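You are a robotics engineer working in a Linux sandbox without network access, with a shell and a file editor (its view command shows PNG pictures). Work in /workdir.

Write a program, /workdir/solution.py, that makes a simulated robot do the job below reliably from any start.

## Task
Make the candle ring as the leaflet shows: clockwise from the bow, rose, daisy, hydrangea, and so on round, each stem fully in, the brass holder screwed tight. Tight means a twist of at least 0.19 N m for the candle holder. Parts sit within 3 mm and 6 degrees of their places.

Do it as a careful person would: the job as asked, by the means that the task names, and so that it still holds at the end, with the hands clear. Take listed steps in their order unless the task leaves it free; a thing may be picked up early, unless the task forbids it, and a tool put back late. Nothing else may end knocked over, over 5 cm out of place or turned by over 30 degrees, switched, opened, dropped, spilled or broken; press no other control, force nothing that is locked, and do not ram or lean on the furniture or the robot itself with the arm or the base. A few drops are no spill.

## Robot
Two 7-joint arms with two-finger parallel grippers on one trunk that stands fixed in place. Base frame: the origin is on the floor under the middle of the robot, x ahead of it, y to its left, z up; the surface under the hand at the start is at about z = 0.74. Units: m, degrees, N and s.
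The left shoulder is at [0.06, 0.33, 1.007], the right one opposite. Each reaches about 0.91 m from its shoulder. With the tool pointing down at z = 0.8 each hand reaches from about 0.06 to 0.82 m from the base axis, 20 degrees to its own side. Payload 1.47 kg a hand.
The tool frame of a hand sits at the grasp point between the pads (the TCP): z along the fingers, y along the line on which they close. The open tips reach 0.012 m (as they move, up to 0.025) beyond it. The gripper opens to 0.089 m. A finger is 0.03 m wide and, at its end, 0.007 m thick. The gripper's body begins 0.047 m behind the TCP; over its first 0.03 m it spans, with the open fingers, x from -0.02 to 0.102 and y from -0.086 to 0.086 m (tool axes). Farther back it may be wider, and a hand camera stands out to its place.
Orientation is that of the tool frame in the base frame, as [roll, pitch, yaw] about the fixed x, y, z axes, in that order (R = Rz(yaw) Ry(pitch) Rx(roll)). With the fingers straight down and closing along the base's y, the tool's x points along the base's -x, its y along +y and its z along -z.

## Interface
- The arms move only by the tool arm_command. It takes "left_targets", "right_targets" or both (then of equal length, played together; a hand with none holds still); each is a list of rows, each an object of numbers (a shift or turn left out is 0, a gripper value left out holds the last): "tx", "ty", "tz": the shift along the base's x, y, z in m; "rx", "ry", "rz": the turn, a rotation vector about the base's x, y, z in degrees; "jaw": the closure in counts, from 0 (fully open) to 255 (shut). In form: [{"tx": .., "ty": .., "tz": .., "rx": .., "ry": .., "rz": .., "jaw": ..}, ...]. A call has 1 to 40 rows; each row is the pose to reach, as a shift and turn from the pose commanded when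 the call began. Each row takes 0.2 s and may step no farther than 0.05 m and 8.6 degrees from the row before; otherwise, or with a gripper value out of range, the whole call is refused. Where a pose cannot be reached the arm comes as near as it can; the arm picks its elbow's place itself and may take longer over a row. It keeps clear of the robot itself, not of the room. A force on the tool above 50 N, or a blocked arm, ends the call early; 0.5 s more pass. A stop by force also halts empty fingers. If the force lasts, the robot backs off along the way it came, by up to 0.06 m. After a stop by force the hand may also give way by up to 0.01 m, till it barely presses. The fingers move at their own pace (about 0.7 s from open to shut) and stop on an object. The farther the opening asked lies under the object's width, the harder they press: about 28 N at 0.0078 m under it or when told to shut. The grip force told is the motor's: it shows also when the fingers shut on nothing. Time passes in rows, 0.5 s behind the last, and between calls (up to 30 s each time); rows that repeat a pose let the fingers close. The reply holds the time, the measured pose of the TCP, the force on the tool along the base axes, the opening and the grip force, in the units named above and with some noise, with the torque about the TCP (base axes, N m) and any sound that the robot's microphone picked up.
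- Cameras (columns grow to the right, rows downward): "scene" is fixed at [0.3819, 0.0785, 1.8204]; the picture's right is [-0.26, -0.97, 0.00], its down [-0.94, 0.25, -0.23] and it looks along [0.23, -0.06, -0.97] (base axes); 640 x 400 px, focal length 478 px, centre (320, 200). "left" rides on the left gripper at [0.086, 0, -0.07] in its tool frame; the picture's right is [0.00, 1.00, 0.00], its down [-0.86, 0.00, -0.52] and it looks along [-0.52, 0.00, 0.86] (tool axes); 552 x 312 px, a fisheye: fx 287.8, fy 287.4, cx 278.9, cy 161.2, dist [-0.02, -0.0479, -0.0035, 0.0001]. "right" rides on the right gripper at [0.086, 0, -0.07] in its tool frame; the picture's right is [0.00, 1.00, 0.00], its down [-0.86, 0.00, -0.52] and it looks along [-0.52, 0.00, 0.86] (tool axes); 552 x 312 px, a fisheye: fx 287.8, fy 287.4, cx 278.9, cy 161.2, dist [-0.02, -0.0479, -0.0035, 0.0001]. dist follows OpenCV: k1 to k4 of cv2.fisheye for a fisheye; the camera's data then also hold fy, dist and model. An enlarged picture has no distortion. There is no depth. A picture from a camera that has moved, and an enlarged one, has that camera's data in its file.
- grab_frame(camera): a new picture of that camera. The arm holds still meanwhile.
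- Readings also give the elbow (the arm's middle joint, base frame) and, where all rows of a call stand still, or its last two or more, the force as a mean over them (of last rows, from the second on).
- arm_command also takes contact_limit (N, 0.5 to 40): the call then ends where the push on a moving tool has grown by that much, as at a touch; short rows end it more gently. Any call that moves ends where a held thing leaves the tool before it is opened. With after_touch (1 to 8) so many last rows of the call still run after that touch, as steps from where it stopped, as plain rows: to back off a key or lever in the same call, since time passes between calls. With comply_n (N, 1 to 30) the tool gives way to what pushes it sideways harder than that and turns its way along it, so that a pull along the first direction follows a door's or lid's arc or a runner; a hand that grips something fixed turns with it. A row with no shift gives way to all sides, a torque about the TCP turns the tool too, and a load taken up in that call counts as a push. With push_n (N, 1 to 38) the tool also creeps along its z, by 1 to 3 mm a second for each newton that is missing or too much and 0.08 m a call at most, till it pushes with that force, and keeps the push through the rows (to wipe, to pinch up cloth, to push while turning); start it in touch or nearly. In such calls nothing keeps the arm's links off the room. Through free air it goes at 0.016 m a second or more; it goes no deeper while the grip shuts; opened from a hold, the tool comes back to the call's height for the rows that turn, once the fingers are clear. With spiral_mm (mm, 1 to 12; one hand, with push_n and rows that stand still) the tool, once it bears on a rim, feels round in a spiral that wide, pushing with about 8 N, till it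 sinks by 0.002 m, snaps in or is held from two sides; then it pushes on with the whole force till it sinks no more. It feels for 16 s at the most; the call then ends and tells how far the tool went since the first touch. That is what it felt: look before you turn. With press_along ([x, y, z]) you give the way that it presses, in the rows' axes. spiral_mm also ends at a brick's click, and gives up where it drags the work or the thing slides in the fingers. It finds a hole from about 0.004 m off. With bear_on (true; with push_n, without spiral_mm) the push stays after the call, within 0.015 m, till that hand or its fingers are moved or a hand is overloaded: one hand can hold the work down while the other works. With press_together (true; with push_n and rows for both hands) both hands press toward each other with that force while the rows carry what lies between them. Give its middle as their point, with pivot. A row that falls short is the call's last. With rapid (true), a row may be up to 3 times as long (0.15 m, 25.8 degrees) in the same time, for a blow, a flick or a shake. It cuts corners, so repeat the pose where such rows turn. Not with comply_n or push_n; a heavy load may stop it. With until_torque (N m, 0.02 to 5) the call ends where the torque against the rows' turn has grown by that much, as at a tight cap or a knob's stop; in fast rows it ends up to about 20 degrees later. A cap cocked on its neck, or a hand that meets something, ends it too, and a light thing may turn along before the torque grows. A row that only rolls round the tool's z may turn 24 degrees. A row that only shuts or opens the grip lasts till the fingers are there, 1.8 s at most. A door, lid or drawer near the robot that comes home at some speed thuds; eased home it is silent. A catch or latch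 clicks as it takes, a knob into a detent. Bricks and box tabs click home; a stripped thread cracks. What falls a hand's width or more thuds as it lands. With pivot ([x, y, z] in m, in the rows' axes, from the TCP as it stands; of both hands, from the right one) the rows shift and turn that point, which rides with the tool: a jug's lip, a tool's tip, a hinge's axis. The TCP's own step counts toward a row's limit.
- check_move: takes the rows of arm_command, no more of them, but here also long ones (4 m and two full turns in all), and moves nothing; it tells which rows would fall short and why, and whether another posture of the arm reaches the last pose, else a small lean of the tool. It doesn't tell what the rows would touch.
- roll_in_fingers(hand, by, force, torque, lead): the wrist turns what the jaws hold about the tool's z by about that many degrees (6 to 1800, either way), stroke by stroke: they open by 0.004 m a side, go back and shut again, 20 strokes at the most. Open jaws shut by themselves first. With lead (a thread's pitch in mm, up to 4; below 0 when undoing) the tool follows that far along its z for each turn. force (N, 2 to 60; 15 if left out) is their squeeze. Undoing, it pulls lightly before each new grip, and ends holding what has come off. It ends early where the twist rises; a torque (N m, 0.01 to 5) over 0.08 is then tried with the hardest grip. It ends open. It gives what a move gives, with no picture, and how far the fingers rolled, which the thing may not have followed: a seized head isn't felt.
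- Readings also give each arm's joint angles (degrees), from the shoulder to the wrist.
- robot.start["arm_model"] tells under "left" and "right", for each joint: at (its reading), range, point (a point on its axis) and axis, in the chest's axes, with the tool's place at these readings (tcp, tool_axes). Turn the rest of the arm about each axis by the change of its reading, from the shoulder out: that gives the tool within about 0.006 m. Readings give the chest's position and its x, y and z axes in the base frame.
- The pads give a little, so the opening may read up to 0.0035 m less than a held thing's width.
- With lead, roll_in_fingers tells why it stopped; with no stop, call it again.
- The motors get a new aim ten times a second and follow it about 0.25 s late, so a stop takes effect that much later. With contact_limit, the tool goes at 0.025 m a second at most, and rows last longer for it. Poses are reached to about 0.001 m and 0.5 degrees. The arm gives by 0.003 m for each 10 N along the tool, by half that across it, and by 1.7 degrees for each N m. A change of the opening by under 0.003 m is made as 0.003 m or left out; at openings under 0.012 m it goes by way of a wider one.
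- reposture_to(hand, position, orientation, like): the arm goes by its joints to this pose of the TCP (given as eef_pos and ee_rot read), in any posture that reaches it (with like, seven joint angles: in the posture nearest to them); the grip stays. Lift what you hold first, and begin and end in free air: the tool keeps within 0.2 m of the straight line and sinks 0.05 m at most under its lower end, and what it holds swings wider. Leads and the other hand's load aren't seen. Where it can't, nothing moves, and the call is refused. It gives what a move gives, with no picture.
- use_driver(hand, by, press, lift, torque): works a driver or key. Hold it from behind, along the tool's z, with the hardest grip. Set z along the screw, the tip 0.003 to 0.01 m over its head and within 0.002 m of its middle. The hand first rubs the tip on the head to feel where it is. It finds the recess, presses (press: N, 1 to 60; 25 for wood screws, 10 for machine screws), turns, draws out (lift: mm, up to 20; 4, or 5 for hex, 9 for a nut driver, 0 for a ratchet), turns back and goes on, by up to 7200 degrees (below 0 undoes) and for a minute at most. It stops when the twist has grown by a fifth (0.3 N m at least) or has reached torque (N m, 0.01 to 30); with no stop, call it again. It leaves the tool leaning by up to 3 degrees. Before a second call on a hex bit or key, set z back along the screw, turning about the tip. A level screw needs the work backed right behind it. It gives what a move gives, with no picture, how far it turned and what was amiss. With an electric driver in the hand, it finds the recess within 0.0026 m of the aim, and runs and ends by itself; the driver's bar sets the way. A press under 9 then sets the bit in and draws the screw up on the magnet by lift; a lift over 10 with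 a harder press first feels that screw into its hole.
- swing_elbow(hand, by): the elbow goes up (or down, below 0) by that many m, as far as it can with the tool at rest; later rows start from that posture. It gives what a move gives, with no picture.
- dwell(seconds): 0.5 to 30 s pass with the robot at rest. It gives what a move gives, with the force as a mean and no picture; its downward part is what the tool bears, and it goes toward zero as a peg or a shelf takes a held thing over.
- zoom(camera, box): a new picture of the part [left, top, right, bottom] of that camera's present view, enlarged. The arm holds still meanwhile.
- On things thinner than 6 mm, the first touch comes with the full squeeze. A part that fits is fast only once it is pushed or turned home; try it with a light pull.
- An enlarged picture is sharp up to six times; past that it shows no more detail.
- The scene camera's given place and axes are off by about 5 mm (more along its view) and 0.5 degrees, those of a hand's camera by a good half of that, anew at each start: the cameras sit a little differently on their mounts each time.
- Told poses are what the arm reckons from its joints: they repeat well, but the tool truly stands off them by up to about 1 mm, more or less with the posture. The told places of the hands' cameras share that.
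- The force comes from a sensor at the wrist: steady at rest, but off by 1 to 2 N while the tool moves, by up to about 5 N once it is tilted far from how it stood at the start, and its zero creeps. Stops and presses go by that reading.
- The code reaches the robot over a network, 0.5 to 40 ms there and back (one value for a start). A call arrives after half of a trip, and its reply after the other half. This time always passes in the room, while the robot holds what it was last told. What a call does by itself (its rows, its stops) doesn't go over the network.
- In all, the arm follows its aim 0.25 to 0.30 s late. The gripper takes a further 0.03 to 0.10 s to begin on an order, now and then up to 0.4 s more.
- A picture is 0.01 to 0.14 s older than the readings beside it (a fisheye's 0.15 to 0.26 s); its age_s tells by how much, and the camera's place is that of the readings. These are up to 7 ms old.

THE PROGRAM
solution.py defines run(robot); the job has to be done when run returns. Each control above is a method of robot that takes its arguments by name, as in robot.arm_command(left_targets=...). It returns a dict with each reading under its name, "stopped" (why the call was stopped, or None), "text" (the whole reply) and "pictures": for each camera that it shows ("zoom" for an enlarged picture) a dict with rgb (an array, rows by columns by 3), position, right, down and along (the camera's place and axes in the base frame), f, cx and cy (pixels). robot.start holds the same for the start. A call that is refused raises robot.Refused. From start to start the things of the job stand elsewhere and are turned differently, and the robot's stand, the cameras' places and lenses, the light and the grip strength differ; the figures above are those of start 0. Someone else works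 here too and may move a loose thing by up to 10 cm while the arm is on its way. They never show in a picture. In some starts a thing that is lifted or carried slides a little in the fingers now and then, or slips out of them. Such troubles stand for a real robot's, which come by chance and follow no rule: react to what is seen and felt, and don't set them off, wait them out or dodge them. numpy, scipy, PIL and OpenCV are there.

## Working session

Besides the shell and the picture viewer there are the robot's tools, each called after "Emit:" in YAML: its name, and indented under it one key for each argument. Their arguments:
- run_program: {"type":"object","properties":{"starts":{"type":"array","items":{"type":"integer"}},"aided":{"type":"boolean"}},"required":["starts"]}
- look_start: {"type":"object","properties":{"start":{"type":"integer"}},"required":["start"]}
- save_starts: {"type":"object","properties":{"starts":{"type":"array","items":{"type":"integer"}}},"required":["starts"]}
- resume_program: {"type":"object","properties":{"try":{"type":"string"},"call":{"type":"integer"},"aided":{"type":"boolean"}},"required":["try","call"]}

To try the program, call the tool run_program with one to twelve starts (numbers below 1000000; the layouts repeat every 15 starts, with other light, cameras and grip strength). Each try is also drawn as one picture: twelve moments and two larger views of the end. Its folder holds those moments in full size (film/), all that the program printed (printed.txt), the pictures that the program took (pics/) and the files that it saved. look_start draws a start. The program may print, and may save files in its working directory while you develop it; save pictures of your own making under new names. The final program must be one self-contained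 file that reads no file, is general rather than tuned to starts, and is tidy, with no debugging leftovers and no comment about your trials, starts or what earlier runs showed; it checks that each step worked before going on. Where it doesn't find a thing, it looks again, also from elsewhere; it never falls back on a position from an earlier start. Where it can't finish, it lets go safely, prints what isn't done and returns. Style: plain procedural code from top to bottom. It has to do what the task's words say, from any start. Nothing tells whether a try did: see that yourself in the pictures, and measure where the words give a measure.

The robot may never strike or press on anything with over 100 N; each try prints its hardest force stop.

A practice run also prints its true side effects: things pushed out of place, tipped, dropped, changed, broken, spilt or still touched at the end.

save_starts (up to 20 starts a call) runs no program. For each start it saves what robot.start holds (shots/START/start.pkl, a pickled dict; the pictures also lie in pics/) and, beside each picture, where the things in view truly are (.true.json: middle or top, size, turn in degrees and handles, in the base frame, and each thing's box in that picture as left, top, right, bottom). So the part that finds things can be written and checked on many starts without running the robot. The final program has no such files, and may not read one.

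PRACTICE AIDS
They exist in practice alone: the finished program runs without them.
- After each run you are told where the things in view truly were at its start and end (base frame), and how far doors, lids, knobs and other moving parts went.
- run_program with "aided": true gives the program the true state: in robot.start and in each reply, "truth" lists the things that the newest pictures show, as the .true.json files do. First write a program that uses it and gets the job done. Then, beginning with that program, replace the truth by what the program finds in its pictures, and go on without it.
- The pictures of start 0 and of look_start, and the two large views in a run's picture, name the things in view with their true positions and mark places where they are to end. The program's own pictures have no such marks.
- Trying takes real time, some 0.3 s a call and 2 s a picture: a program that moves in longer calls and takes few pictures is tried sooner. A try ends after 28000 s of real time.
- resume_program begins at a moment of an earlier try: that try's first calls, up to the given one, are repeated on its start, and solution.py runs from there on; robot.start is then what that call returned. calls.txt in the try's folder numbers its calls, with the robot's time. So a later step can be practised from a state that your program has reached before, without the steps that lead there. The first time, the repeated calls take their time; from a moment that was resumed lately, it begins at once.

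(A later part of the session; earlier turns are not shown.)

Emit:
run_program:
  starts: [0,4,6,7,8,9,10,11]
  aided: true

```text
start 0: the program ran to its end; ended at 635 s after 419 calls; force stops 0; side effects: none; picture: runs/015_start0/film.png
truly, at the start (base frame, m): moss ring base middle [0.655, 0.033, 0.756], turned -88.0 degrees; daisy pick middle [0.516, 0.269, 0.763], turned 85.0 degrees; rose pick middle [0.587, 0.344, 0.763], turned 25.0 degrees; hydrangea pick middle [0.658, 0.441, 0.763], turned 72.0 degrees; bow pick middle [0.494, 0.011, 0.763], turned -5.0 degrees; rose pick middle [0.817, 0.096, 0.763], turned -99.0 degrees; daisy pick middle [0.858, 0.331, 0.763], turned -130.0 degrees; hydrangea pick middle [0.501, 0.185, 0.763], turned 37.0 degrees; rose pick middle [0.816, -0.055, 0.763], turned -49.0 degrees; hydrangea pick middle [0.591, -0.358, 0.763], turned 174.0 degrees; daisy pick middle [0.449, -0.239, 0.763], turned -48.0 degrees; daisy pick middle [0.773, -0.277, 0.763], turned 26.0 degrees; hydrangea pick middle [0.696, -0.194, 0.764], turned -79.0 degrees; rose pick middle [0.477, -0.298, 0.763], turned 61.0 degrees; battery candle middle [0.573, 0.208, 0.778], turned 16.0 degrees; candle chimney middle [0.701, -0.39, 0.784], turned 95.0 degrees
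truly, at the end (base frame, m): moss ring base middle [0.655, 0.033, 0.756], turned -88.0 degrees; daisy pick middle [0.603, 0.103, 0.776], turned 127.0 degrees; rose pick middle [0.684, 0.116, 0.776], turned 6.0 degrees; hydrangea pick middle [0.74, 0.057, 0.776], turned -12.0 degrees; bow pick middle [0.568, 0.03, 0.776], turned 1.0 degrees; rose pick middle [0.741, 0.015, 0.776], turned -105.0 degrees; daisy pick middle [0.719, 0.093, 0.776], turned -161.0 degrees; hydrangea pick middle [0.642, 0.119, 0.776], turned 60.0 degrees; rose pick middle [0.647, -0.055, 0.776], turned -44.0 degrees; hydrangea pick middle [0.578, -0.01, 0.776], turned -60.0 degrees; daisy pick middle [0.608, -0.042, 0.776], turned -60.0 degrees; daisy pick middle [0.723, -0.023, 0.776], turned 71.0 degrees; hydrangea pick middle [0.689, -0.048, 0.776], turned -67.0 degrees; rose pick middle [0.576, 0.071, 0.776], turned 120.0 degrees; battery candle middle [0.655, 0.033, 0.806], turned 3.0 degrees; candle chimney middle [0.656, 0.033, 0.812], turned 131.0 degrees
cpu 40 fitted 16

start 4: the program ran to its end; ended at 678 s after 448 calls; force stops 0; side effects: none; picture: runs/015_start4/film.png
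truly, at the start (base frame, m): moss ring base middle [0.667, 0.063, 0.756], turned -87.0 degrees; daisy pick middle [0.603, 0.348, 0.763], turned 132.0 degrees; rose pick middle [0.853, 0.447, 0.763], turned 117.0 degrees; hydrangea pick middle [0.667, 0.304, 0.764], turned -90.0 degrees; bow pick middle [0.481, 0.226, 0.763], turned 134.0 degrees; rose pick middle [0.705, 0.491, 0.763], turned -143.0 degrees; daisy pick middle [0.606, 0.267, 0.763], turned -58.0 degrees; hydrangea pick middle [0.523, 0.323, 0.763], turned -125.0 degrees; rose pick middle [0.506, -0.03, 0.763], turned 166.0 degrees; hydrangea pick middle [0.366, -0.065, 0.763], turned -172.0 degrees; daisy pick middle [0.471, -0.258, 0.763], turned -121.0 degrees; daisy pick middle [0.5, 0.039, 0.763], turned -145.0 degrees; hydrangea pick middle [0.595, -0.129, 0.763], turned 6.0 degrees; rose pick middle [0.899, -0.118, 0.763], turned 148.0 degrees; battery candle middle [0.481, 0.169, 0.778], turned 7.0 degrees; candle chimney middle [0.556, -0.197, 0.784], turned -67.0 degrees
truly, at the end (base frame, m): moss ring base middle [0.667, 0.063, 0.756], turned -88.0 degrees; daisy pick middle [0.614, 0.133, 0.776], turned 171.0 degrees; rose pick middle [0.753, 0.045, 0.776], turned 106.0 degrees; hydrangea pick middle [0.591, 0.019, 0.776], turned -150.0 degrees; bow pick middle [0.579, 0.059, 0.776], turned 160.0 degrees; rose pick middle [0.587, 0.1, 0.776], turned 121.0 degrees; daisy pick middle [0.73, 0.124, 0.776], turned -76.0 degrees; hydrangea pick middle [0.653, 0.15, 0.776], turned -114.0 degrees; rose pick middle [0.695, 0.146, 0.776], turned -177.0 degrees; hydrangea pick middle [0.752, 0.087, 0.776], turned 170.0 degrees; daisy pick middle [0.736, 0.007, 0.776], turned -80.0 degrees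; daisy pick middle [0.62, -0.012, 0.776], turned -138.0 degrees; hydrangea pick middle [0.702, -0.018, 0.776], turned -20.0 degrees; rose pick middle [0.66, -0.025, 0.776], turned 159.0 degrees; battery candle middle [0.667, 0.063, 0.806], turned 1.0 degrees; candle chimney middle [0.667, 0.062, 0.812], turned -49.0 degrees
cpu 51 fitted 16

start 6: the program ran to its end; ended at 656 s after 420 calls; force stops 0; side effects: none; picture: runs/015_start6/film.png
truly, at the start (base frame, m): moss ring base middle [0.666, 0.021, 0.756], turned -84.0 degrees; daisy pick middle [0.609, 0.367, 0.763], turned -178.0 degrees; rose pick middle [0.481, 0.107, 0.763], turned -102.0 degrees; hydrangea pick middle [0.556, 0.366, 0.763], turned 92.0 degrees; bow pick middle [0.842, 0.368, 0.763], turned 49.0 degrees; rose pick middle [0.595, 0.293, 0.763], turned 56.0 degrees; daisy pick middle [0.54, 0.223, 0.763], turned -77.0 degrees; hydrangea pick middle [0.495, 0.392, 0.763], turned 30.0 degrees; rose pick middle [0.428, -0.052, 0.763], turned 44.0 degrees; hydrangea pick middle [0.546, -0.23, 0.763], turned 85.0 degrees; daisy pick middle [0.491, 0.049, 0.763], turned 156.0 degrees; daisy pick middle [0.778, -0.368, 0.763], turned 143.0 degrees; hydrangea pick middle [0.438, -0.263, 0.763], turned -89.0 degrees; rose pick middle [0.485, -0.172, 0.763], turned -56.0 degrees; battery candle middle [0.604, 0.214, 0.778], turned -123.0 degrees; candle chimney middle [0.583, -0.311, 0.784], turned -111.0 degrees
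truly, at the end (base frame, m): moss ring base middle [0.664, 0.021, 0.756], turned -84.0 degrees; daisy pick middle [0.608, 0.087, 0.776], turned -144.0 degrees; rose pick middle [0.687, 0.105, 0.776], turned -85.0 degrees; hydrangea pick middle [0.748, 0.049, 0.776], turned 20.0 degrees; bow pick middle [0.577, 0.012, 0.776], turned 17.0 degrees; rose pick middle [0.752, 0.008, 0.776], turned 38.0 degrees; daisy pick middle [0.724, 0.085, 0.776], turned -84.0 degrees; hydrangea pick middle [0.646, 0.106, 0.776], turned 34.0 degrees; rose pick middle [0.583, 0.054, 0.776], turned 77.0 degrees; hydrangea pick middle [0.703, -0.058, 0.776], turned 116.0 degrees; daisy pick middle [0.622, -0.057, 0.776], turned 163.0 degrees; daisy pick middle [0.735, -0.031, 0.776], turned -152.0 degrees; hydrangea pick middle [0.591, -0.027, 0.776], turned -163.0 degrees; rose pick middle [0.662, -0.067, 0.776], turned -51.0 degrees; battery candle middle [0.665, 0.021, 0.806], turned -141.0 degrees; candle chimney middle [0.664, 0.021, 0.812], turned -81.0 degrees
cpu 45 fitted 16

start 7: the program ran to its end; ended at 706 s after 440 calls; force stops 0; side effects: none; picture: runs/015_start7/film.png
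truly, at the start (base frame, m): moss ring base middle [0.682, -0.075, 0.756], turned -91.0 degrees; daisy pick middle [0.655, 0.284, 0.764], turned -90.0 degrees; rose pick middle [0.774, 0.116, 0.763], turned 168.0 degrees; hydrangea pick middle [0.607, 0.395, 0.763], turned -179.0 degrees; bow pick middle [0.693, 0.348, 0.763], turned -87.0 degrees; rose pick middle [0.562, 0.129, 0.763], turned -3.0 degrees; daisy pick middle [0.441, -0.039, 0.763], turned -115.0 degrees; hydrangea pick middle [0.851, 0.195, 0.763], turned 58.0 degrees; rose pick middle [0.493, -0.261, 0.763], turned -112.0 degrees; hydrangea pick middle [0.694, -0.313, 0.764], turned -86.0 degrees; daisy pick middle [0.405, -0.311, 0.763], turned 28.0 degrees; daisy pick middle [0.462, -0.145, 0.763], turned 45.0 degrees; hydrangea pick middle [0.829, -0.353, 0.763], turned -90.0 degrees; rose pick middle [0.53, -0.364, 0.763], turned 36.0 degrees; battery candle middle [0.577, 0.222, 0.778], turned 52.0 degrees; candle chimney middle [0.606, -0.347, 0.784], turned 150.0 degrees
truly, at the end (base frame, m): moss ring base middle [0.677, -0.077, 0.756], turned -89.0 degrees; daisy pick middle [0.742, -0.018, 0.776], turned -112.0 degrees; rose pick middle [0.708, 0.006, 0.776], turned 163.0 degrees; hydrangea pick middle [0.666, 0.011, 0.776], turned 171.0 degrees; bow pick middle [0.59, -0.078, 0.776], turned -121.0 degrees; rose pick middle [0.599, -0.037, 0.776], turned -55.0 degrees; daisy pick middle [0.627, -0.005, 0.776], turned -127.0 degrees; hydrangea pick middle [0.762, -0.055, 0.776], turned 3.0 degrees; rose pick middle [0.763, -0.097, 0.776], turned -98.0 degrees; hydrangea pick middle [0.71, -0.159, 0.776], turned -67.0 degrees; daisy pick middle [0.628, -0.151, 0.776], turned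 22.0 degrees; daisy pick middle [0.744, -0.134, 0.776], turned 69.0 degrees; hydrangea pick middle [0.6, -0.119, 0.776], turned 39.0 degrees; rose pick middle [0.668, -0.164, 0.776], turned 62.0 degrees; battery candle middle [0.677, -0.077, 0.806], turned 28.0 degrees; candle chimney middle [0.677, -0.076, 0.812], turned 177.0 degrees
cpu 42 fitted 16

start 8: the program ran to its end; ended at 710 s after 430 calls; force stops 0; side effects: none; picture: runs/015_start8/film.png
truly, at the start (base frame, m): moss ring base middle [0.66, -0.08, 0.756], turned -90.0 degrees; daisy pick middle [0.545, 0.264, 0.763], turned 12.0 degrees; rose pick middle [0.849, 0.173, 0.763], turned 66.0 degrees; hydrangea pick middle [0.5, 0.073, 0.763], turned 172.0 degrees; bow pick middle [0.65, 0.091, 0.764], turned -96.0 degrees; rose pick middle [0.444, 0.096, 0.763], turned 39.0 degrees; daisy pick middle [0.453, -0.032, 0.763], turned -176.0 degrees; hydrangea pick middle [0.845, 0.293, 0.763], turned 150.0 degrees; rose pick middle [0.493, -0.297, 0.763], turned -57.0 degrees; hydrangea pick middle [0.535, -0.444, 0.763], turned 149.0 degrees; daisy pick middle [0.803, -0.297, 0.763], turned 158.0 degrees; daisy pick middle [0.801, -0.429, 0.763], turned 58.0 degrees; hydrangea pick middle [0.501, -0.23, 0.763], turned 153.0 degrees; rose pick middle [0.506, -0.377, 0.763], turned 76.0 degrees; battery candle middle [0.449, -0.164, 0.778], turned 142.0 degrees; candle chimney middle [0.577, -0.245, 0.784], turned -86.0 degrees
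truly, at the end (base frame, m): moss ring base middle [0.658, -0.078, 0.756], turned -88.0 degrees; daisy pick middle [0.606, -0.006, 0.776], turned 53.0 degrees; rose pick middle [0.687, 0.006, 0.776], turned 43.0 degrees; hydrangea pick middle [0.645, 0.01, 0.776], turned -153.0 degrees; bow pick middle [0.57, -0.08, 0.776], turned -107.0 degrees; rose pick middle [0.579, -0.039, 0.776], turned -15.0 degrees; daisy pick middle [0.61, -0.151, 0.776], turned 148.0 degrees; hydrangea pick middle [0.743, -0.054, 0.776], turned 78.0 degrees; rose pick middle [0.744, -0.097, 0.776], turned -44.0 degrees; hydrangea pick middle [0.692, -0.159, 0.776], turned 179.0 degrees; daisy pick middle [0.726, -0.134, 0.776], turned -147.0 degrees; daisy pick middle [0.723, -0.017, 0.776], turned 41.0 degrees; hydrangea pick middle [0.581, -0.12, 0.776], turned 93.0 degrees; rose pick middle [0.65, -0.165, 0.776], turned 101.0 degrees; battery candle middle [0.658, -0.077, 0.806], turned 148.0 degrees; candle chimney middle [0.658, -0.077, 0.812], turned -74.0 degrees
cpu 39 fitted 16

start 9: the program ran to its end; ended at 744 s after 506 calls; force stops 0; side effects: none; picture: runs/015_start9/film.png
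truly, at the start (base frame, m): moss ring base middle [0.685, -0.036, 0.756], turned -93.0 degrees; daisy pick middle [0.529, 0.291, 0.763], turned 24.0 degrees; rose pick middle [0.594, 0.132, 0.763], turned 128.0 degrees; hydrangea pick middle [0.667, 0.204, 0.764], turned -90.0 degrees; bow pick middle [0.419, 0.071, 0.763], turned -127.0 degrees; rose pick middle [0.812, 0.215, 0.763], turned -145.0 degrees; daisy pick middle [0.577, 0.431, 0.763], turned 179.0 degrees; hydrangea pick middle [0.723, 0.204, 0.764], turned -90.0 degrees; rose pick middle [0.834, -0.327, 0.763], turned -81.0 degrees; hydrangea pick middle [0.506, -0.07, 0.763], turned 36.0 degrees; daisy pick middle [0.587, -0.375, 0.763], turned -19.0 degrees; daisy pick middle [0.727, -0.439, 0.763], turned -37.0 degrees; hydrangea pick middle [0.808, -0.21, 0.763], turned -19.0 degrees; rose pick middle [0.432, -0.174, 0.763], turned -160.0 degrees; battery candle middle [0.461, 0.244, 0.778], turned 132.0 degrees; candle chimney middle [0.454, -0.351, 0.784], turned -177.0 degrees
truly, at the end (base frame, m): moss ring base middle [0.685, -0.036, 0.756], turned -93.0 degrees; daisy pick middle [0.64, 0.039, 0.776], turned 59.0 degrees; rose pick middle [0.61, 0.009, 0.776], turned 55.0 degrees; hydrangea pick middle [0.772, -0.02, 0.776], turned -149.0 degrees; bow pick middle [0.598, -0.031, 0.776], turned -127.0 degrees; rose pick middle [0.721, 0.044, 0.776], turned -161.0 degrees; daisy pick middle [0.754, 0.018, 0.776], turned 135.0 degrees; hydrangea pick middle [0.679, 0.052, 0.776], turned -71.0 degrees; rose pick middle [0.769, -0.061, 0.776], turned -63.0 degrees; hydrangea pick middle [0.712, -0.119, 0.776], turned 25.0 degrees; daisy pick middle [0.632, -0.105, 0.776], turned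 -20.0 degrees; daisy pick middle [0.748, -0.097, 0.776], turned 24.0 degrees; hydrangea pick middle [0.605, -0.072, 0.776], turned 83.0 degrees; rose pick middle [0.67, -0.122, 0.776], turned -166.0 degrees; battery candle middle [0.686, -0.036, 0.806], turned 120.0 degrees; candle chimney middle [0.685, -0.036, 0.812], turned -154.0 degrees
cpu 48 fitted 16

start 10: the program ran to its end; ended at 693 s after 433 calls; force stops 0; side effects: none; picture: runs/015_start10/film.png
truly, at the start (base frame, m): moss ring base middle [0.66, 0.07, 0.756], turned -90.0 degrees; daisy pick middle [0.504, 0.247, 0.763], turned 31.0 degrees; rose pick middle [0.897, 0.352, 0.763], turned -47.0 degrees; hydrangea pick middle [0.637, 0.342, 0.764], turned -88.0 degrees; bow pick middle [0.561, 0.251, 0.763], turned 80.0 degrees; rose pick middle [0.84, 0.269, 0.763], turned -170.0 degrees; daisy pick middle [0.508, 0.36, 0.763], turned 139.0 degrees; hydrangea pick middle [0.838, 0.321, 0.763], turned 80.0 degrees; rose pick middle [0.615, -0.08, 0.763], turned 9.0 degrees; hydrangea pick middle [0.68, -0.177, 0.764], turned -94.0 degrees; daisy pick middle [0.427, -0.077, 0.763], turned 154.0 degrees; daisy pick middle [0.468, -0.152, 0.763], turned 160.0 degrees; hydrangea pick middle [0.626, -0.323, 0.763], turned -71.0 degrees; rose pick middle [0.598, -0.27, 0.763], turned -88.0 degrees; battery candle middle [0.463, 0.146, 0.778], turned -121.0 degrees; candle chimney middle [0.564, -0.161, 0.784], turned -78.0 degrees
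truly, at the end (base frame, m): moss ring base middle [0.659, 0.069, 0.756], turned -91.0 degrees; daisy pick middle [0.61, 0.142, 0.776], turned 80.0 degrees; rose pick middle [0.744, 0.048, 0.776], turned -70.0 degrees; hydrangea pick middle [0.65, 0.157, 0.776], turned -82.0 degrees; bow pick middle [0.572, 0.07, 0.776], turned 62.0 degrees; rose pick middle [0.691, 0.151, 0.776], turned -133.0 degrees; daisy pick middle [0.726, 0.127, 0.776], turned 104.0 degrees; hydrangea pick middle [0.745, 0.09, 0.776], turned -1.0 degrees; rose pick middle [0.647, -0.018, 0.776], turned 12.0 degrees; hydrangea pick middle [0.581, 0.03, 0.776], turned 9.0 degrees; daisy pick middle [0.725, 0.011, 0.776], turned 172.0 degrees; daisy pick middle [0.608, -0.002, 0.776], turned 128.0 degrees; hydrangea pick middle [0.689, -0.013, 0.776], turned -57.0 degrees; rose pick middle [0.582, 0.111, 0.776], turned -11.0 degrees; battery candle middle [0.66, 0.069, 0.806], turned -113.0 degrees; candle chimney middle [0.659, 0.069, 0.812], turned -48.0 degrees
cpu 46 fitted 16

start 11: the program ran to its end; ended at 743 s after 486 calls; force stops 0; side effects: none; picture: runs/015_start11/film.png
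truly, at the start (base frame, m): moss ring base middle [0.663, 0.026, 0.756], turned -179.0 degrees; daisy pick middle [0.753, 0.49, 0.763], turned -146.0 degrees; rose pick middle [0.481, 0.011, 0.763], turned -91.0 degrees; hydrangea pick middle [0.554, 0.471, 0.763], turned -21.0 degrees; bow pick middle [0.904, 0.239, 0.763], turned -110.0 degrees; rose pick middle [0.796, 0.285, 0.763], turned 171.0 degrees; daisy pick middle [0.6, 0.232, 0.763], turned -144.0 degrees; hydrangea pick middle [0.457, 0.174, 0.763], turned 178.0 degrees; rose pick middle [0.465, -0.183, 0.763], turned 57.0 degrees; hydrangea pick middle [0.464, -0.106, 0.763], turned 149.0 degrees; daisy pick middle [0.563, -0.2, 0.763], turned 129.0 degrees; daisy pick middle [0.718, -0.139, 0.764], turned -84.0 degrees; hydrangea pick middle [0.723, -0.195, 0.764], turned -84.0 degrees; rose pick middle [0.816, -0.164, 0.763], turned 63.0 degrees; battery candle middle [0.547, 0.359, 0.778], turned -67.0 degrees; candle chimney middle [0.558, -0.346, 0.784], turned -67.0 degrees
truly, at the end (base frame, m): moss ring base middle [0.661, 0.026, 0.756], turned 180.0 degrees; daisy pick middle [0.733, 0.075, 0.776], turned -177.0 degrees; rose pick middle [0.459, -0.033, 0.752], turned -39.0 degrees; hydrangea pick middle [0.661, 0.114, 0.776], turned -46.0 degrees; bow pick middle [0.573, 0.036, 0.776], turned -134.0 degrees; rose pick middle [0.796, 0.285, 0.763], turned 171.0 degrees; daisy pick middle [0.62, 0.103, 0.776], turned -160.0 degrees; hydrangea pick middle [0.748, 0.036, 0.776], turned 141.0 degrees; rose pick middle [0.64, -0.059, 0.776], turned 66.0 degrees; hydrangea pick middle [0.578, -0.005, 0.776], turned -147.0 degrees; daisy pick middle [0.719, -0.04, 0.776], turned 140.0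 degrees; daisy pick middle [0.602, -0.04, 0.776], turned -148.0 degrees; hydrangea pick middle [0.682, -0.06, 0.776], turned -79.0 degrees; rose pick middle [0.816, -0.164, 0.763], turned 63.0 degrees; battery candle middle [0.661, 0.025, 0.806], turned -97.0 degrees; candle chimney middle [0.661, 0.026, 0.812], turned -37.0 degrees
cpu 70 fitted 13
```

```bash
cd /workdir && ls && cat build.sh && wc -l src/*.py && cat src/a_head.py src/b_move.py
```

```text
__pycache__
build.sh
dev
mont.py
pics
runs
shots
solution.py
src
start0
#!/bin/sh
cd /workdir && cat src/a_head.py src/b_move.py src/c_see.py src/d_look.py src/e_work.py src/z_dev.py > solution.py && python3 -m py_compile solution.py
   55 src/a_head.py
  249 src/b_move.py
  189 src/c_see.py
  164 src/d_look.py
  205 src/e_work.py
   66 src/z_dev.py
  928 total
"""Builds the candle ring as the leaflet shows.

The holder is screwed on first; then come the bow, the roses, the daisies, the
hydrangeas, the candle and the chimney. Everything is found with the hand cameras.

A tool pose is (x, y, z, yaw, tilt): yaw is the bearing of the camera side of the hand,
and tilt leans the fingers toward that side, about the level line on which they close.
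"""
import cv2
import numpy as np
from scipy.optimize import least_squares, linear_sum_assignment
from scipy.spatial.transform import Rotation

HANDS = ("left", "right")
SIDE = {"left": 1, "right": -1}
TABLE = 0.74

# The ring and its leaflet.
HOLES = 13
HOLE_CIRCLE = 0.088
RING_TOP = 0.772
RING_RADIUS = 0.113
LEAFLET_HALF_WIDTH = 0.21
LEAFLET_TOP = 1.02
LEAFLET_LEAN = np.radians(30)
STEPS = (("bow", (0,)), ("rose", (1, 4, 7, 10)), ("daisy", (2, 5, 8, 11)),
         ("hydrangea", (3, 6, 9, 12)))

# The parts: width, height, the fingertips' height over the foot in the grip, and the heights
# at which the foot sits in its place and at which it may first touch on the way there.
PICK = dict(width=0.032, height=0.047, grip=0.0235, seat=0.753, rim=RING_TOP)
PARTS = dict(bow=PICK, rose=PICK, daisy=PICK, hydrangea=PICK,
             holder=dict(width=0.055, height=0.028, grip=0.008, seat=0.752, rim=0.768),
             candle=dict(width=0.032, height=0.076, grip=0.032, seat=0.768, rim=0.78),
             chimney=dict(width=0.0475, height=0.088, grip=0.060, seat=0.768, rim=0.844))
# What marks a part's middle from above: material, its height over the foot, a radius that holds it.
MARKS = dict(bow=("gold", 0.038, 0.021), rose=("red", 0.038, 0.021), daisy=("gold", 0.045, 0.011),
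             hydrangea=("blue", 0.036, 0.021), holder=("gold", 0.026, 0.033), candle=("gold", 0.064, 0.009))

# The arm and the hand.
ARM_LENGTH = 0.6488
WRIST_OFFSET = 0.076
WRIST_TO_TCP = 0.2467
JAW_SPAN = 0.089
CAMERA_IN_TOOL = np.array([0.086, 0.0, -0.07])
CAMERA_DOWN = 31.2
PARK_JOINTS = [0, -16, 0, 128, 0, 68, 0]
YAWS = np.arange(-150.0, 151.0, 6.0)
TILTS = (0, 8, 15, 22, 29, 36, 43, 50)
OPEN_TO_TAKE = 0.014
OPEN_TO_LEAVE = 0.008

state = {}


# ---------------------------------------------------------------- moving the arms

def tool_axes(pose):
    (cos, upright), (sin, lean) = np.cos(np.radians(pose[3:])), np.sin(np.radians(pose[3:]))
    return np.array([[cos * upright, sin, cos * lean], [sin * upright, -cos, sin * lean],
                     [lean, 0, -upright]])


def reading(hand, name):
    return np.array(state["reply"][f"{hand}_{name}"], float)


def measured_pose(hand):
    _, pitch, yaw = reading(hand, "ee_rot")
    return np.array([*reading(hand, "eef_pos"), yaw, -pitch])


def raised(pose, height):
    return pose + [0, 0, height, 0, 0]


def interpolate(start, poses, step, turn=8.0):
    """The poses of the rows that lead from start through the given poses."""
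    path = []
    for goal in poses:
        change = goal - start
        count = np.ceil(max(1, np.linalg.norm(change[:3]) / step, np.hypot(*change[3:]) / turn))
        path += [start + change * i / count for i in range(1, int(count) + 1)]
        start = goal
    return path


def play(paths, gap=None, **options):
    """Plays a list of poses for each hand given. Returns why it was stopped, or None."""
    count = max(len(path) for path in paths.values())
    for first in range(0, count, 20):
        targets = {}
        for hand, path in paths.items():
            start, rows = state["aim"][hand], []
            for index in range(first, min(first + 20, count)):
                pose = path[min(index, len(path) - 1)]
                turn = Rotation.from_matrix(tool_axes(pose) @ tool_axes(start).T)
                values = [*(pose - start)[:3], *turn.as_rotvec(degrees=True)]
                rows.append(dict(zip(("tx", "ty", "tz", "rx", "ry", "rz"), map(float, values))))
                if gap is not None:
                    rows[-1]["jaw"] = int(round(255 * (1 - gap / JAW_SPAN)))
            targets[hand + "_targets"] = rows
            state["aim"][hand] = pose
        state["reply"] = state["robot"].arm_command(**targets, **options)
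        stop = state["reply"]["stopped"]
        for hand in paths:
            here = measured_pose(hand)
            if not stop and np.linalg.norm((here - state["aim"][hand])[:3]) > 0.008:
                stop = "the hand fell short"
            if stop or "push_n" in options:
                state["aim"][hand] = here
        if stop:
            return stop
    return None


def move(hand, *poses, step=0.04, rest=0, **options):
    path = interpolate(state["aim"][hand], poses, step)
    return play({hand: path + path[-1:] * rest}, **options)


def set_gap(hand, gap):
    move(hand, state["aim"][hand], gap=gap)
    return float(reading(hand, "finger_gap"))


def settle_at(hand, pose):
    """Takes out the error that is left at the end of a move to this pose."""
    for _ in range(2):
        error = measured_pose(hand) - pose
        if np.linalg.norm(error[:2]) < 0.0006 and abs(error[2]) < 0.001 and max(abs(error[3:])) < 0.7:
            break
        state["aim"][hand] = pose + error
        move(hand, pose)


def park(hand):
    """Takes the hand to its side, in a posture from which it reaches the whole table."""
    pose = np.array([0.38, 0.47 * SIDE[hand], 1.02, 0.0, 0.0])
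    if np.allclose(state["aim"][hand], pose):
        return
    travel(hand, pose, step=0.048)
    try:
        state["reply"] = state["robot"].reposture_to(
            hand=hand, position=pose[:3].tolist(), orientation=[180, 0, 0], like=PARK_JOINTS)
    except state["robot"].Refused:
        return
    state["aim"][hand] = measured_pose(hand) if state["reply"]["stopped"] else pose


def use(hand):
    """Gets the other hand out of this one's way."""
    park("left" if hand == "right" else "right")


# ---------------------------------------------------------------- reach and clearance

def shoulder(hand):
    return np.array([0.06, 0.33 * SIDE[hand], 1.007])


def bearing(hand, point):
    offset = point[:2] - shoulder(hand)[:2]
    return np.degrees(np.arctan2(offset[1], offset[0]))


def spare_reach(hand, pose):
    """How much farther the arm could stretch at this pose; below 0 it is out of reach."""
    along = tool_axes(pose)[:, 2]
    wrist = pose[:3] - WRIST_TO_TCP * along - shoulder(hand)
    if abs(pose[3] - bearing(hand, wrist + shoulder(hand))) > 140 or pose[1] * SIDE[hand] < -0.25:
        return -1.0
    height = wrist @ along
    stretch = np.hypot(np.sqrt(wrist @ wrist - height ** 2) - WRIST_OFFSET, height)
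    return min(ARM_LENGTH - stretch, wrist[0] - 0.17)


def fingertip(gap):
    """How far the fingertips reach beyond the TCP at this opening."""
    return np.sqrt(0.057 ** 2 - (gap / 2 - 0.009) ** 2) - 0.0317


def hand_points(closed, opened):
    """Points on the hand in tool axes, with the fingers anywhere between two openings."""
    def box(low, high, spacing):
        axes = [np.linspace(a, b, int(np.ceil((b - a) / spacing)) + 1) for a, b in zip(low, high)]
        return np.stack(np.meshgrid(*axes), -1).reshape(-1, 3)

    inner, outer, tip = closed / 2, opened / 2, fingertip(closed)
    finger = np.vstack([box((-0.015, inner, tip - 0.011), (0.015, outer + 0.007, tip), 0.008),
                        box((-0.015, inner, tip - 0.04), (0.015, outer + 0.016, tip - 0.011), 0.008),
                        box((-0.019, inner, -0.03), (0.019, outer + 0.032, -0.016), 0.015),
                        box((-0.019, inner, -0.05), (0.019, outer + 0.05, -0.031), 0.02)])
    return np.vstack([finger, finger * [1, -1, 1],
                      box((-0.035, -0.055, -0.09), (0.07, 0.055, -0.047), 0.025),
                      box((0.07, -0.03, -0.095), (0.115, 0.03, -0.055), 0.02),
                      box((-0.06, -0.04, -0.12), (-0.035, 0.04, -0.078), 0.025)])


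def ring_point(place):
    """Where a hole of the ring lies; the place None is the ring's middle."""
    ring = state["ring"]
    if place is None:
        return ring["centre"].copy()
    angle = ring["angle"] - place * 2 * np.pi / HOLES
    return ring["centre"] + HOLE_CIRCLE * np.array([np.cos(angle), np.sin(angle)])


def obstacles(but=None):
    """What stands on the table, as upright cylinders: x, y, radius and the height of the top."""
    rows = [(*point, 0.007, TABLE + 0.019) for point in state["racks"]]
    rows += [(*thing["at"], PARTS[thing["kind"]]["width"] / 2, TABLE + PARTS[thing["kind"]]["height"])
             for thing in state["things"] if thing is not but]
    if state["ring"]:
        angles = np.linspace(0, 2 * np.pi, 40, endpoint=False)
        rows += [(*(ring_point(None) + 0.087 * np.array([np.cos(a), np.sin(a)])), 0.027, RING_TOP - 0.002)
                 for a in angles]
    rows += [(*ring_point(place), PARTS[kind]["width"] / 2, PARTS[kind]["seat"] + PARTS[kind]["height"])
             for kind, place in state["fitted"]]
    return np.reshape(rows, (-1, 4))


def clearance(pose, points, cylinders):
    """The least room round points of the hand, at this pose and anywhere straight above it."""
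    points = points @ tool_axes(pose).T + pose[:3]
    room = min(leaflet_distance(points).min() - 0.008, 0.02)
    near = np.linalg.norm(cylinders[:, :2] - pose[:2], axis=1) < 0.17
    for x, y, radius, top in cylinders[near & (cylinders[:, 3] > points[:, 2].min() - 0.005)]:
        low = points[points[:, 2] < top + 0.01]
        beside = np.hypot(low[:, 0] - x, low[:, 1] - y) - radius
        room = min(room, np.maximum(beside, 2 * (low[:, 2] - top)).min())
    return room


def safe_height(hang):
    """The TCP's height at which a load that reaches this far down passes over everything."""
    return max(obstacles()[:, 3].max(initial=0), TABLE + 0.09) + hang + 0.015


def travel(hand, goal, hang=0.03, **options):
    """Moves to a pose above the tops of all things; hang is how far the load reaches down."""
    start = state["aim"][hand]
    height = safe_height(hang)
    first, last = (raised(pose, max(0, height - pose[2])) for pose in (start, goal))
    points = np.vstack([hand_points(0.03, 0.07), [0, 0, hang]])

    def drawn_in(pose, radius):
        offset = pose[:2] - shoulder(hand)[:2]
        return pose - np.r_[offset * max(0, 1 - radius / np.linalg.norm(offset)), 0, 0, 0]

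    for radius in (1.0, 0.72, 0.66, 0.6, 0.55):
        way = [first, drawn_in(first, radius), drawn_in(last, radius), last]
        if all(spare_reach(hand, pose) > 0 and clearance(pose, points, np.zeros((0, 4))) > 0
               for pose in interpolate(first, way[1:], 0.03)[1:-1]):
            break
    way = [pose for pose, before in zip(way + [goal], [start] + way) if not np.allclose(pose, before)]
    return move(hand, *(way or [goal]), **options)


# ---------------------------------------------------------------- choosing the grips

def grip_pose(kind, at, foot, yaw, tilt):
    """The tool pose that holds an upright part standing at this point and height."""
    lean = np.radians(tilt)
    height = foot + PARTS[kind]["grip"] + 0.012 * np.cos(lean) + 0.015 * np.sin(lean)
    along = tool_axes((0, 0, 0, yaw, tilt))[:, 2]
    tcp = np.array([*at, height]) - (fingertip(PARTS[kind]["width"]) - 0.012) * along
    return np.array([*tcp, yaw, tilt])


def yaw_costs(hand, kind, at, foot, tilt, slack, cylinders):
    """What each of YAWS costs for this grip: little with room to spare, infinite if it can't be."""
    width = PARTS[kind]["width"]
    points = hand_points(width, width + slack)
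    lift = TABLE + 0.11 - foot if kind != "chimney" else 0.865 - foot
    costs = np.full(len(YAWS), np.inf)
    for index, yaw in enumerate(YAWS):
        pose = grip_pose(kind, at, foot, yaw, tilt)
        reach = min(spare_reach(hand, pose), spare_reach(hand, raised(pose, lift)) + 0.003)
        room = clearance(pose, points, cylinders) if reach > 0.006 else 0
        if room > 0.002:
            costs[index] = (4000 * max(0, 0.009 - room) + 700 * max(0, 0.025 - reach)
                            + 0.05 * abs(yaw - bearing(hand, at)) + 30 * max(0, -SIDE[hand] * at[1]))
    return costs


def choose_job(kind, places):
    """The part, place, hand and tilt to go on with, such that the other parts fit in too."""
    things = [thing for thing in state["things"] if thing["kind"] == kind]
    if not things:
        return None
    ways = [(hand, tilt) for hand in HANDS for tilt in TILTS]
    around = obstacles()
    takes = np.array([[yaw_costs(hand, kind, thing["at"], TABLE, tilt, OPEN_TO_TAKE, obstacles(thing)).min()
                       for hand, tilt in ways] for thing in things])
    puts = np.array([[yaw_costs(hand, kind, ring_point(place), PARTS[kind]["seat"], tilt, OPEN_TO_LEAVE,
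                                around).min() for hand, tilt in ways] for place in places])
    costs = np.minimum(takes[:, None] + puts[None] + [0.6 * tilt for _, tilt in ways], 1e4)
    pairs = zip(*linear_sum_assignment(costs.min(-1)))
    i, j = min(pairs, key=lambda pair: costs[pair].min())
    hand, tilt = ways[costs[i, j].argmin()]
    return dict(kind=kind, thing=things[i], place=places[j], hand=hand, tilt=tilt, cost=costs[i, j].min())
```

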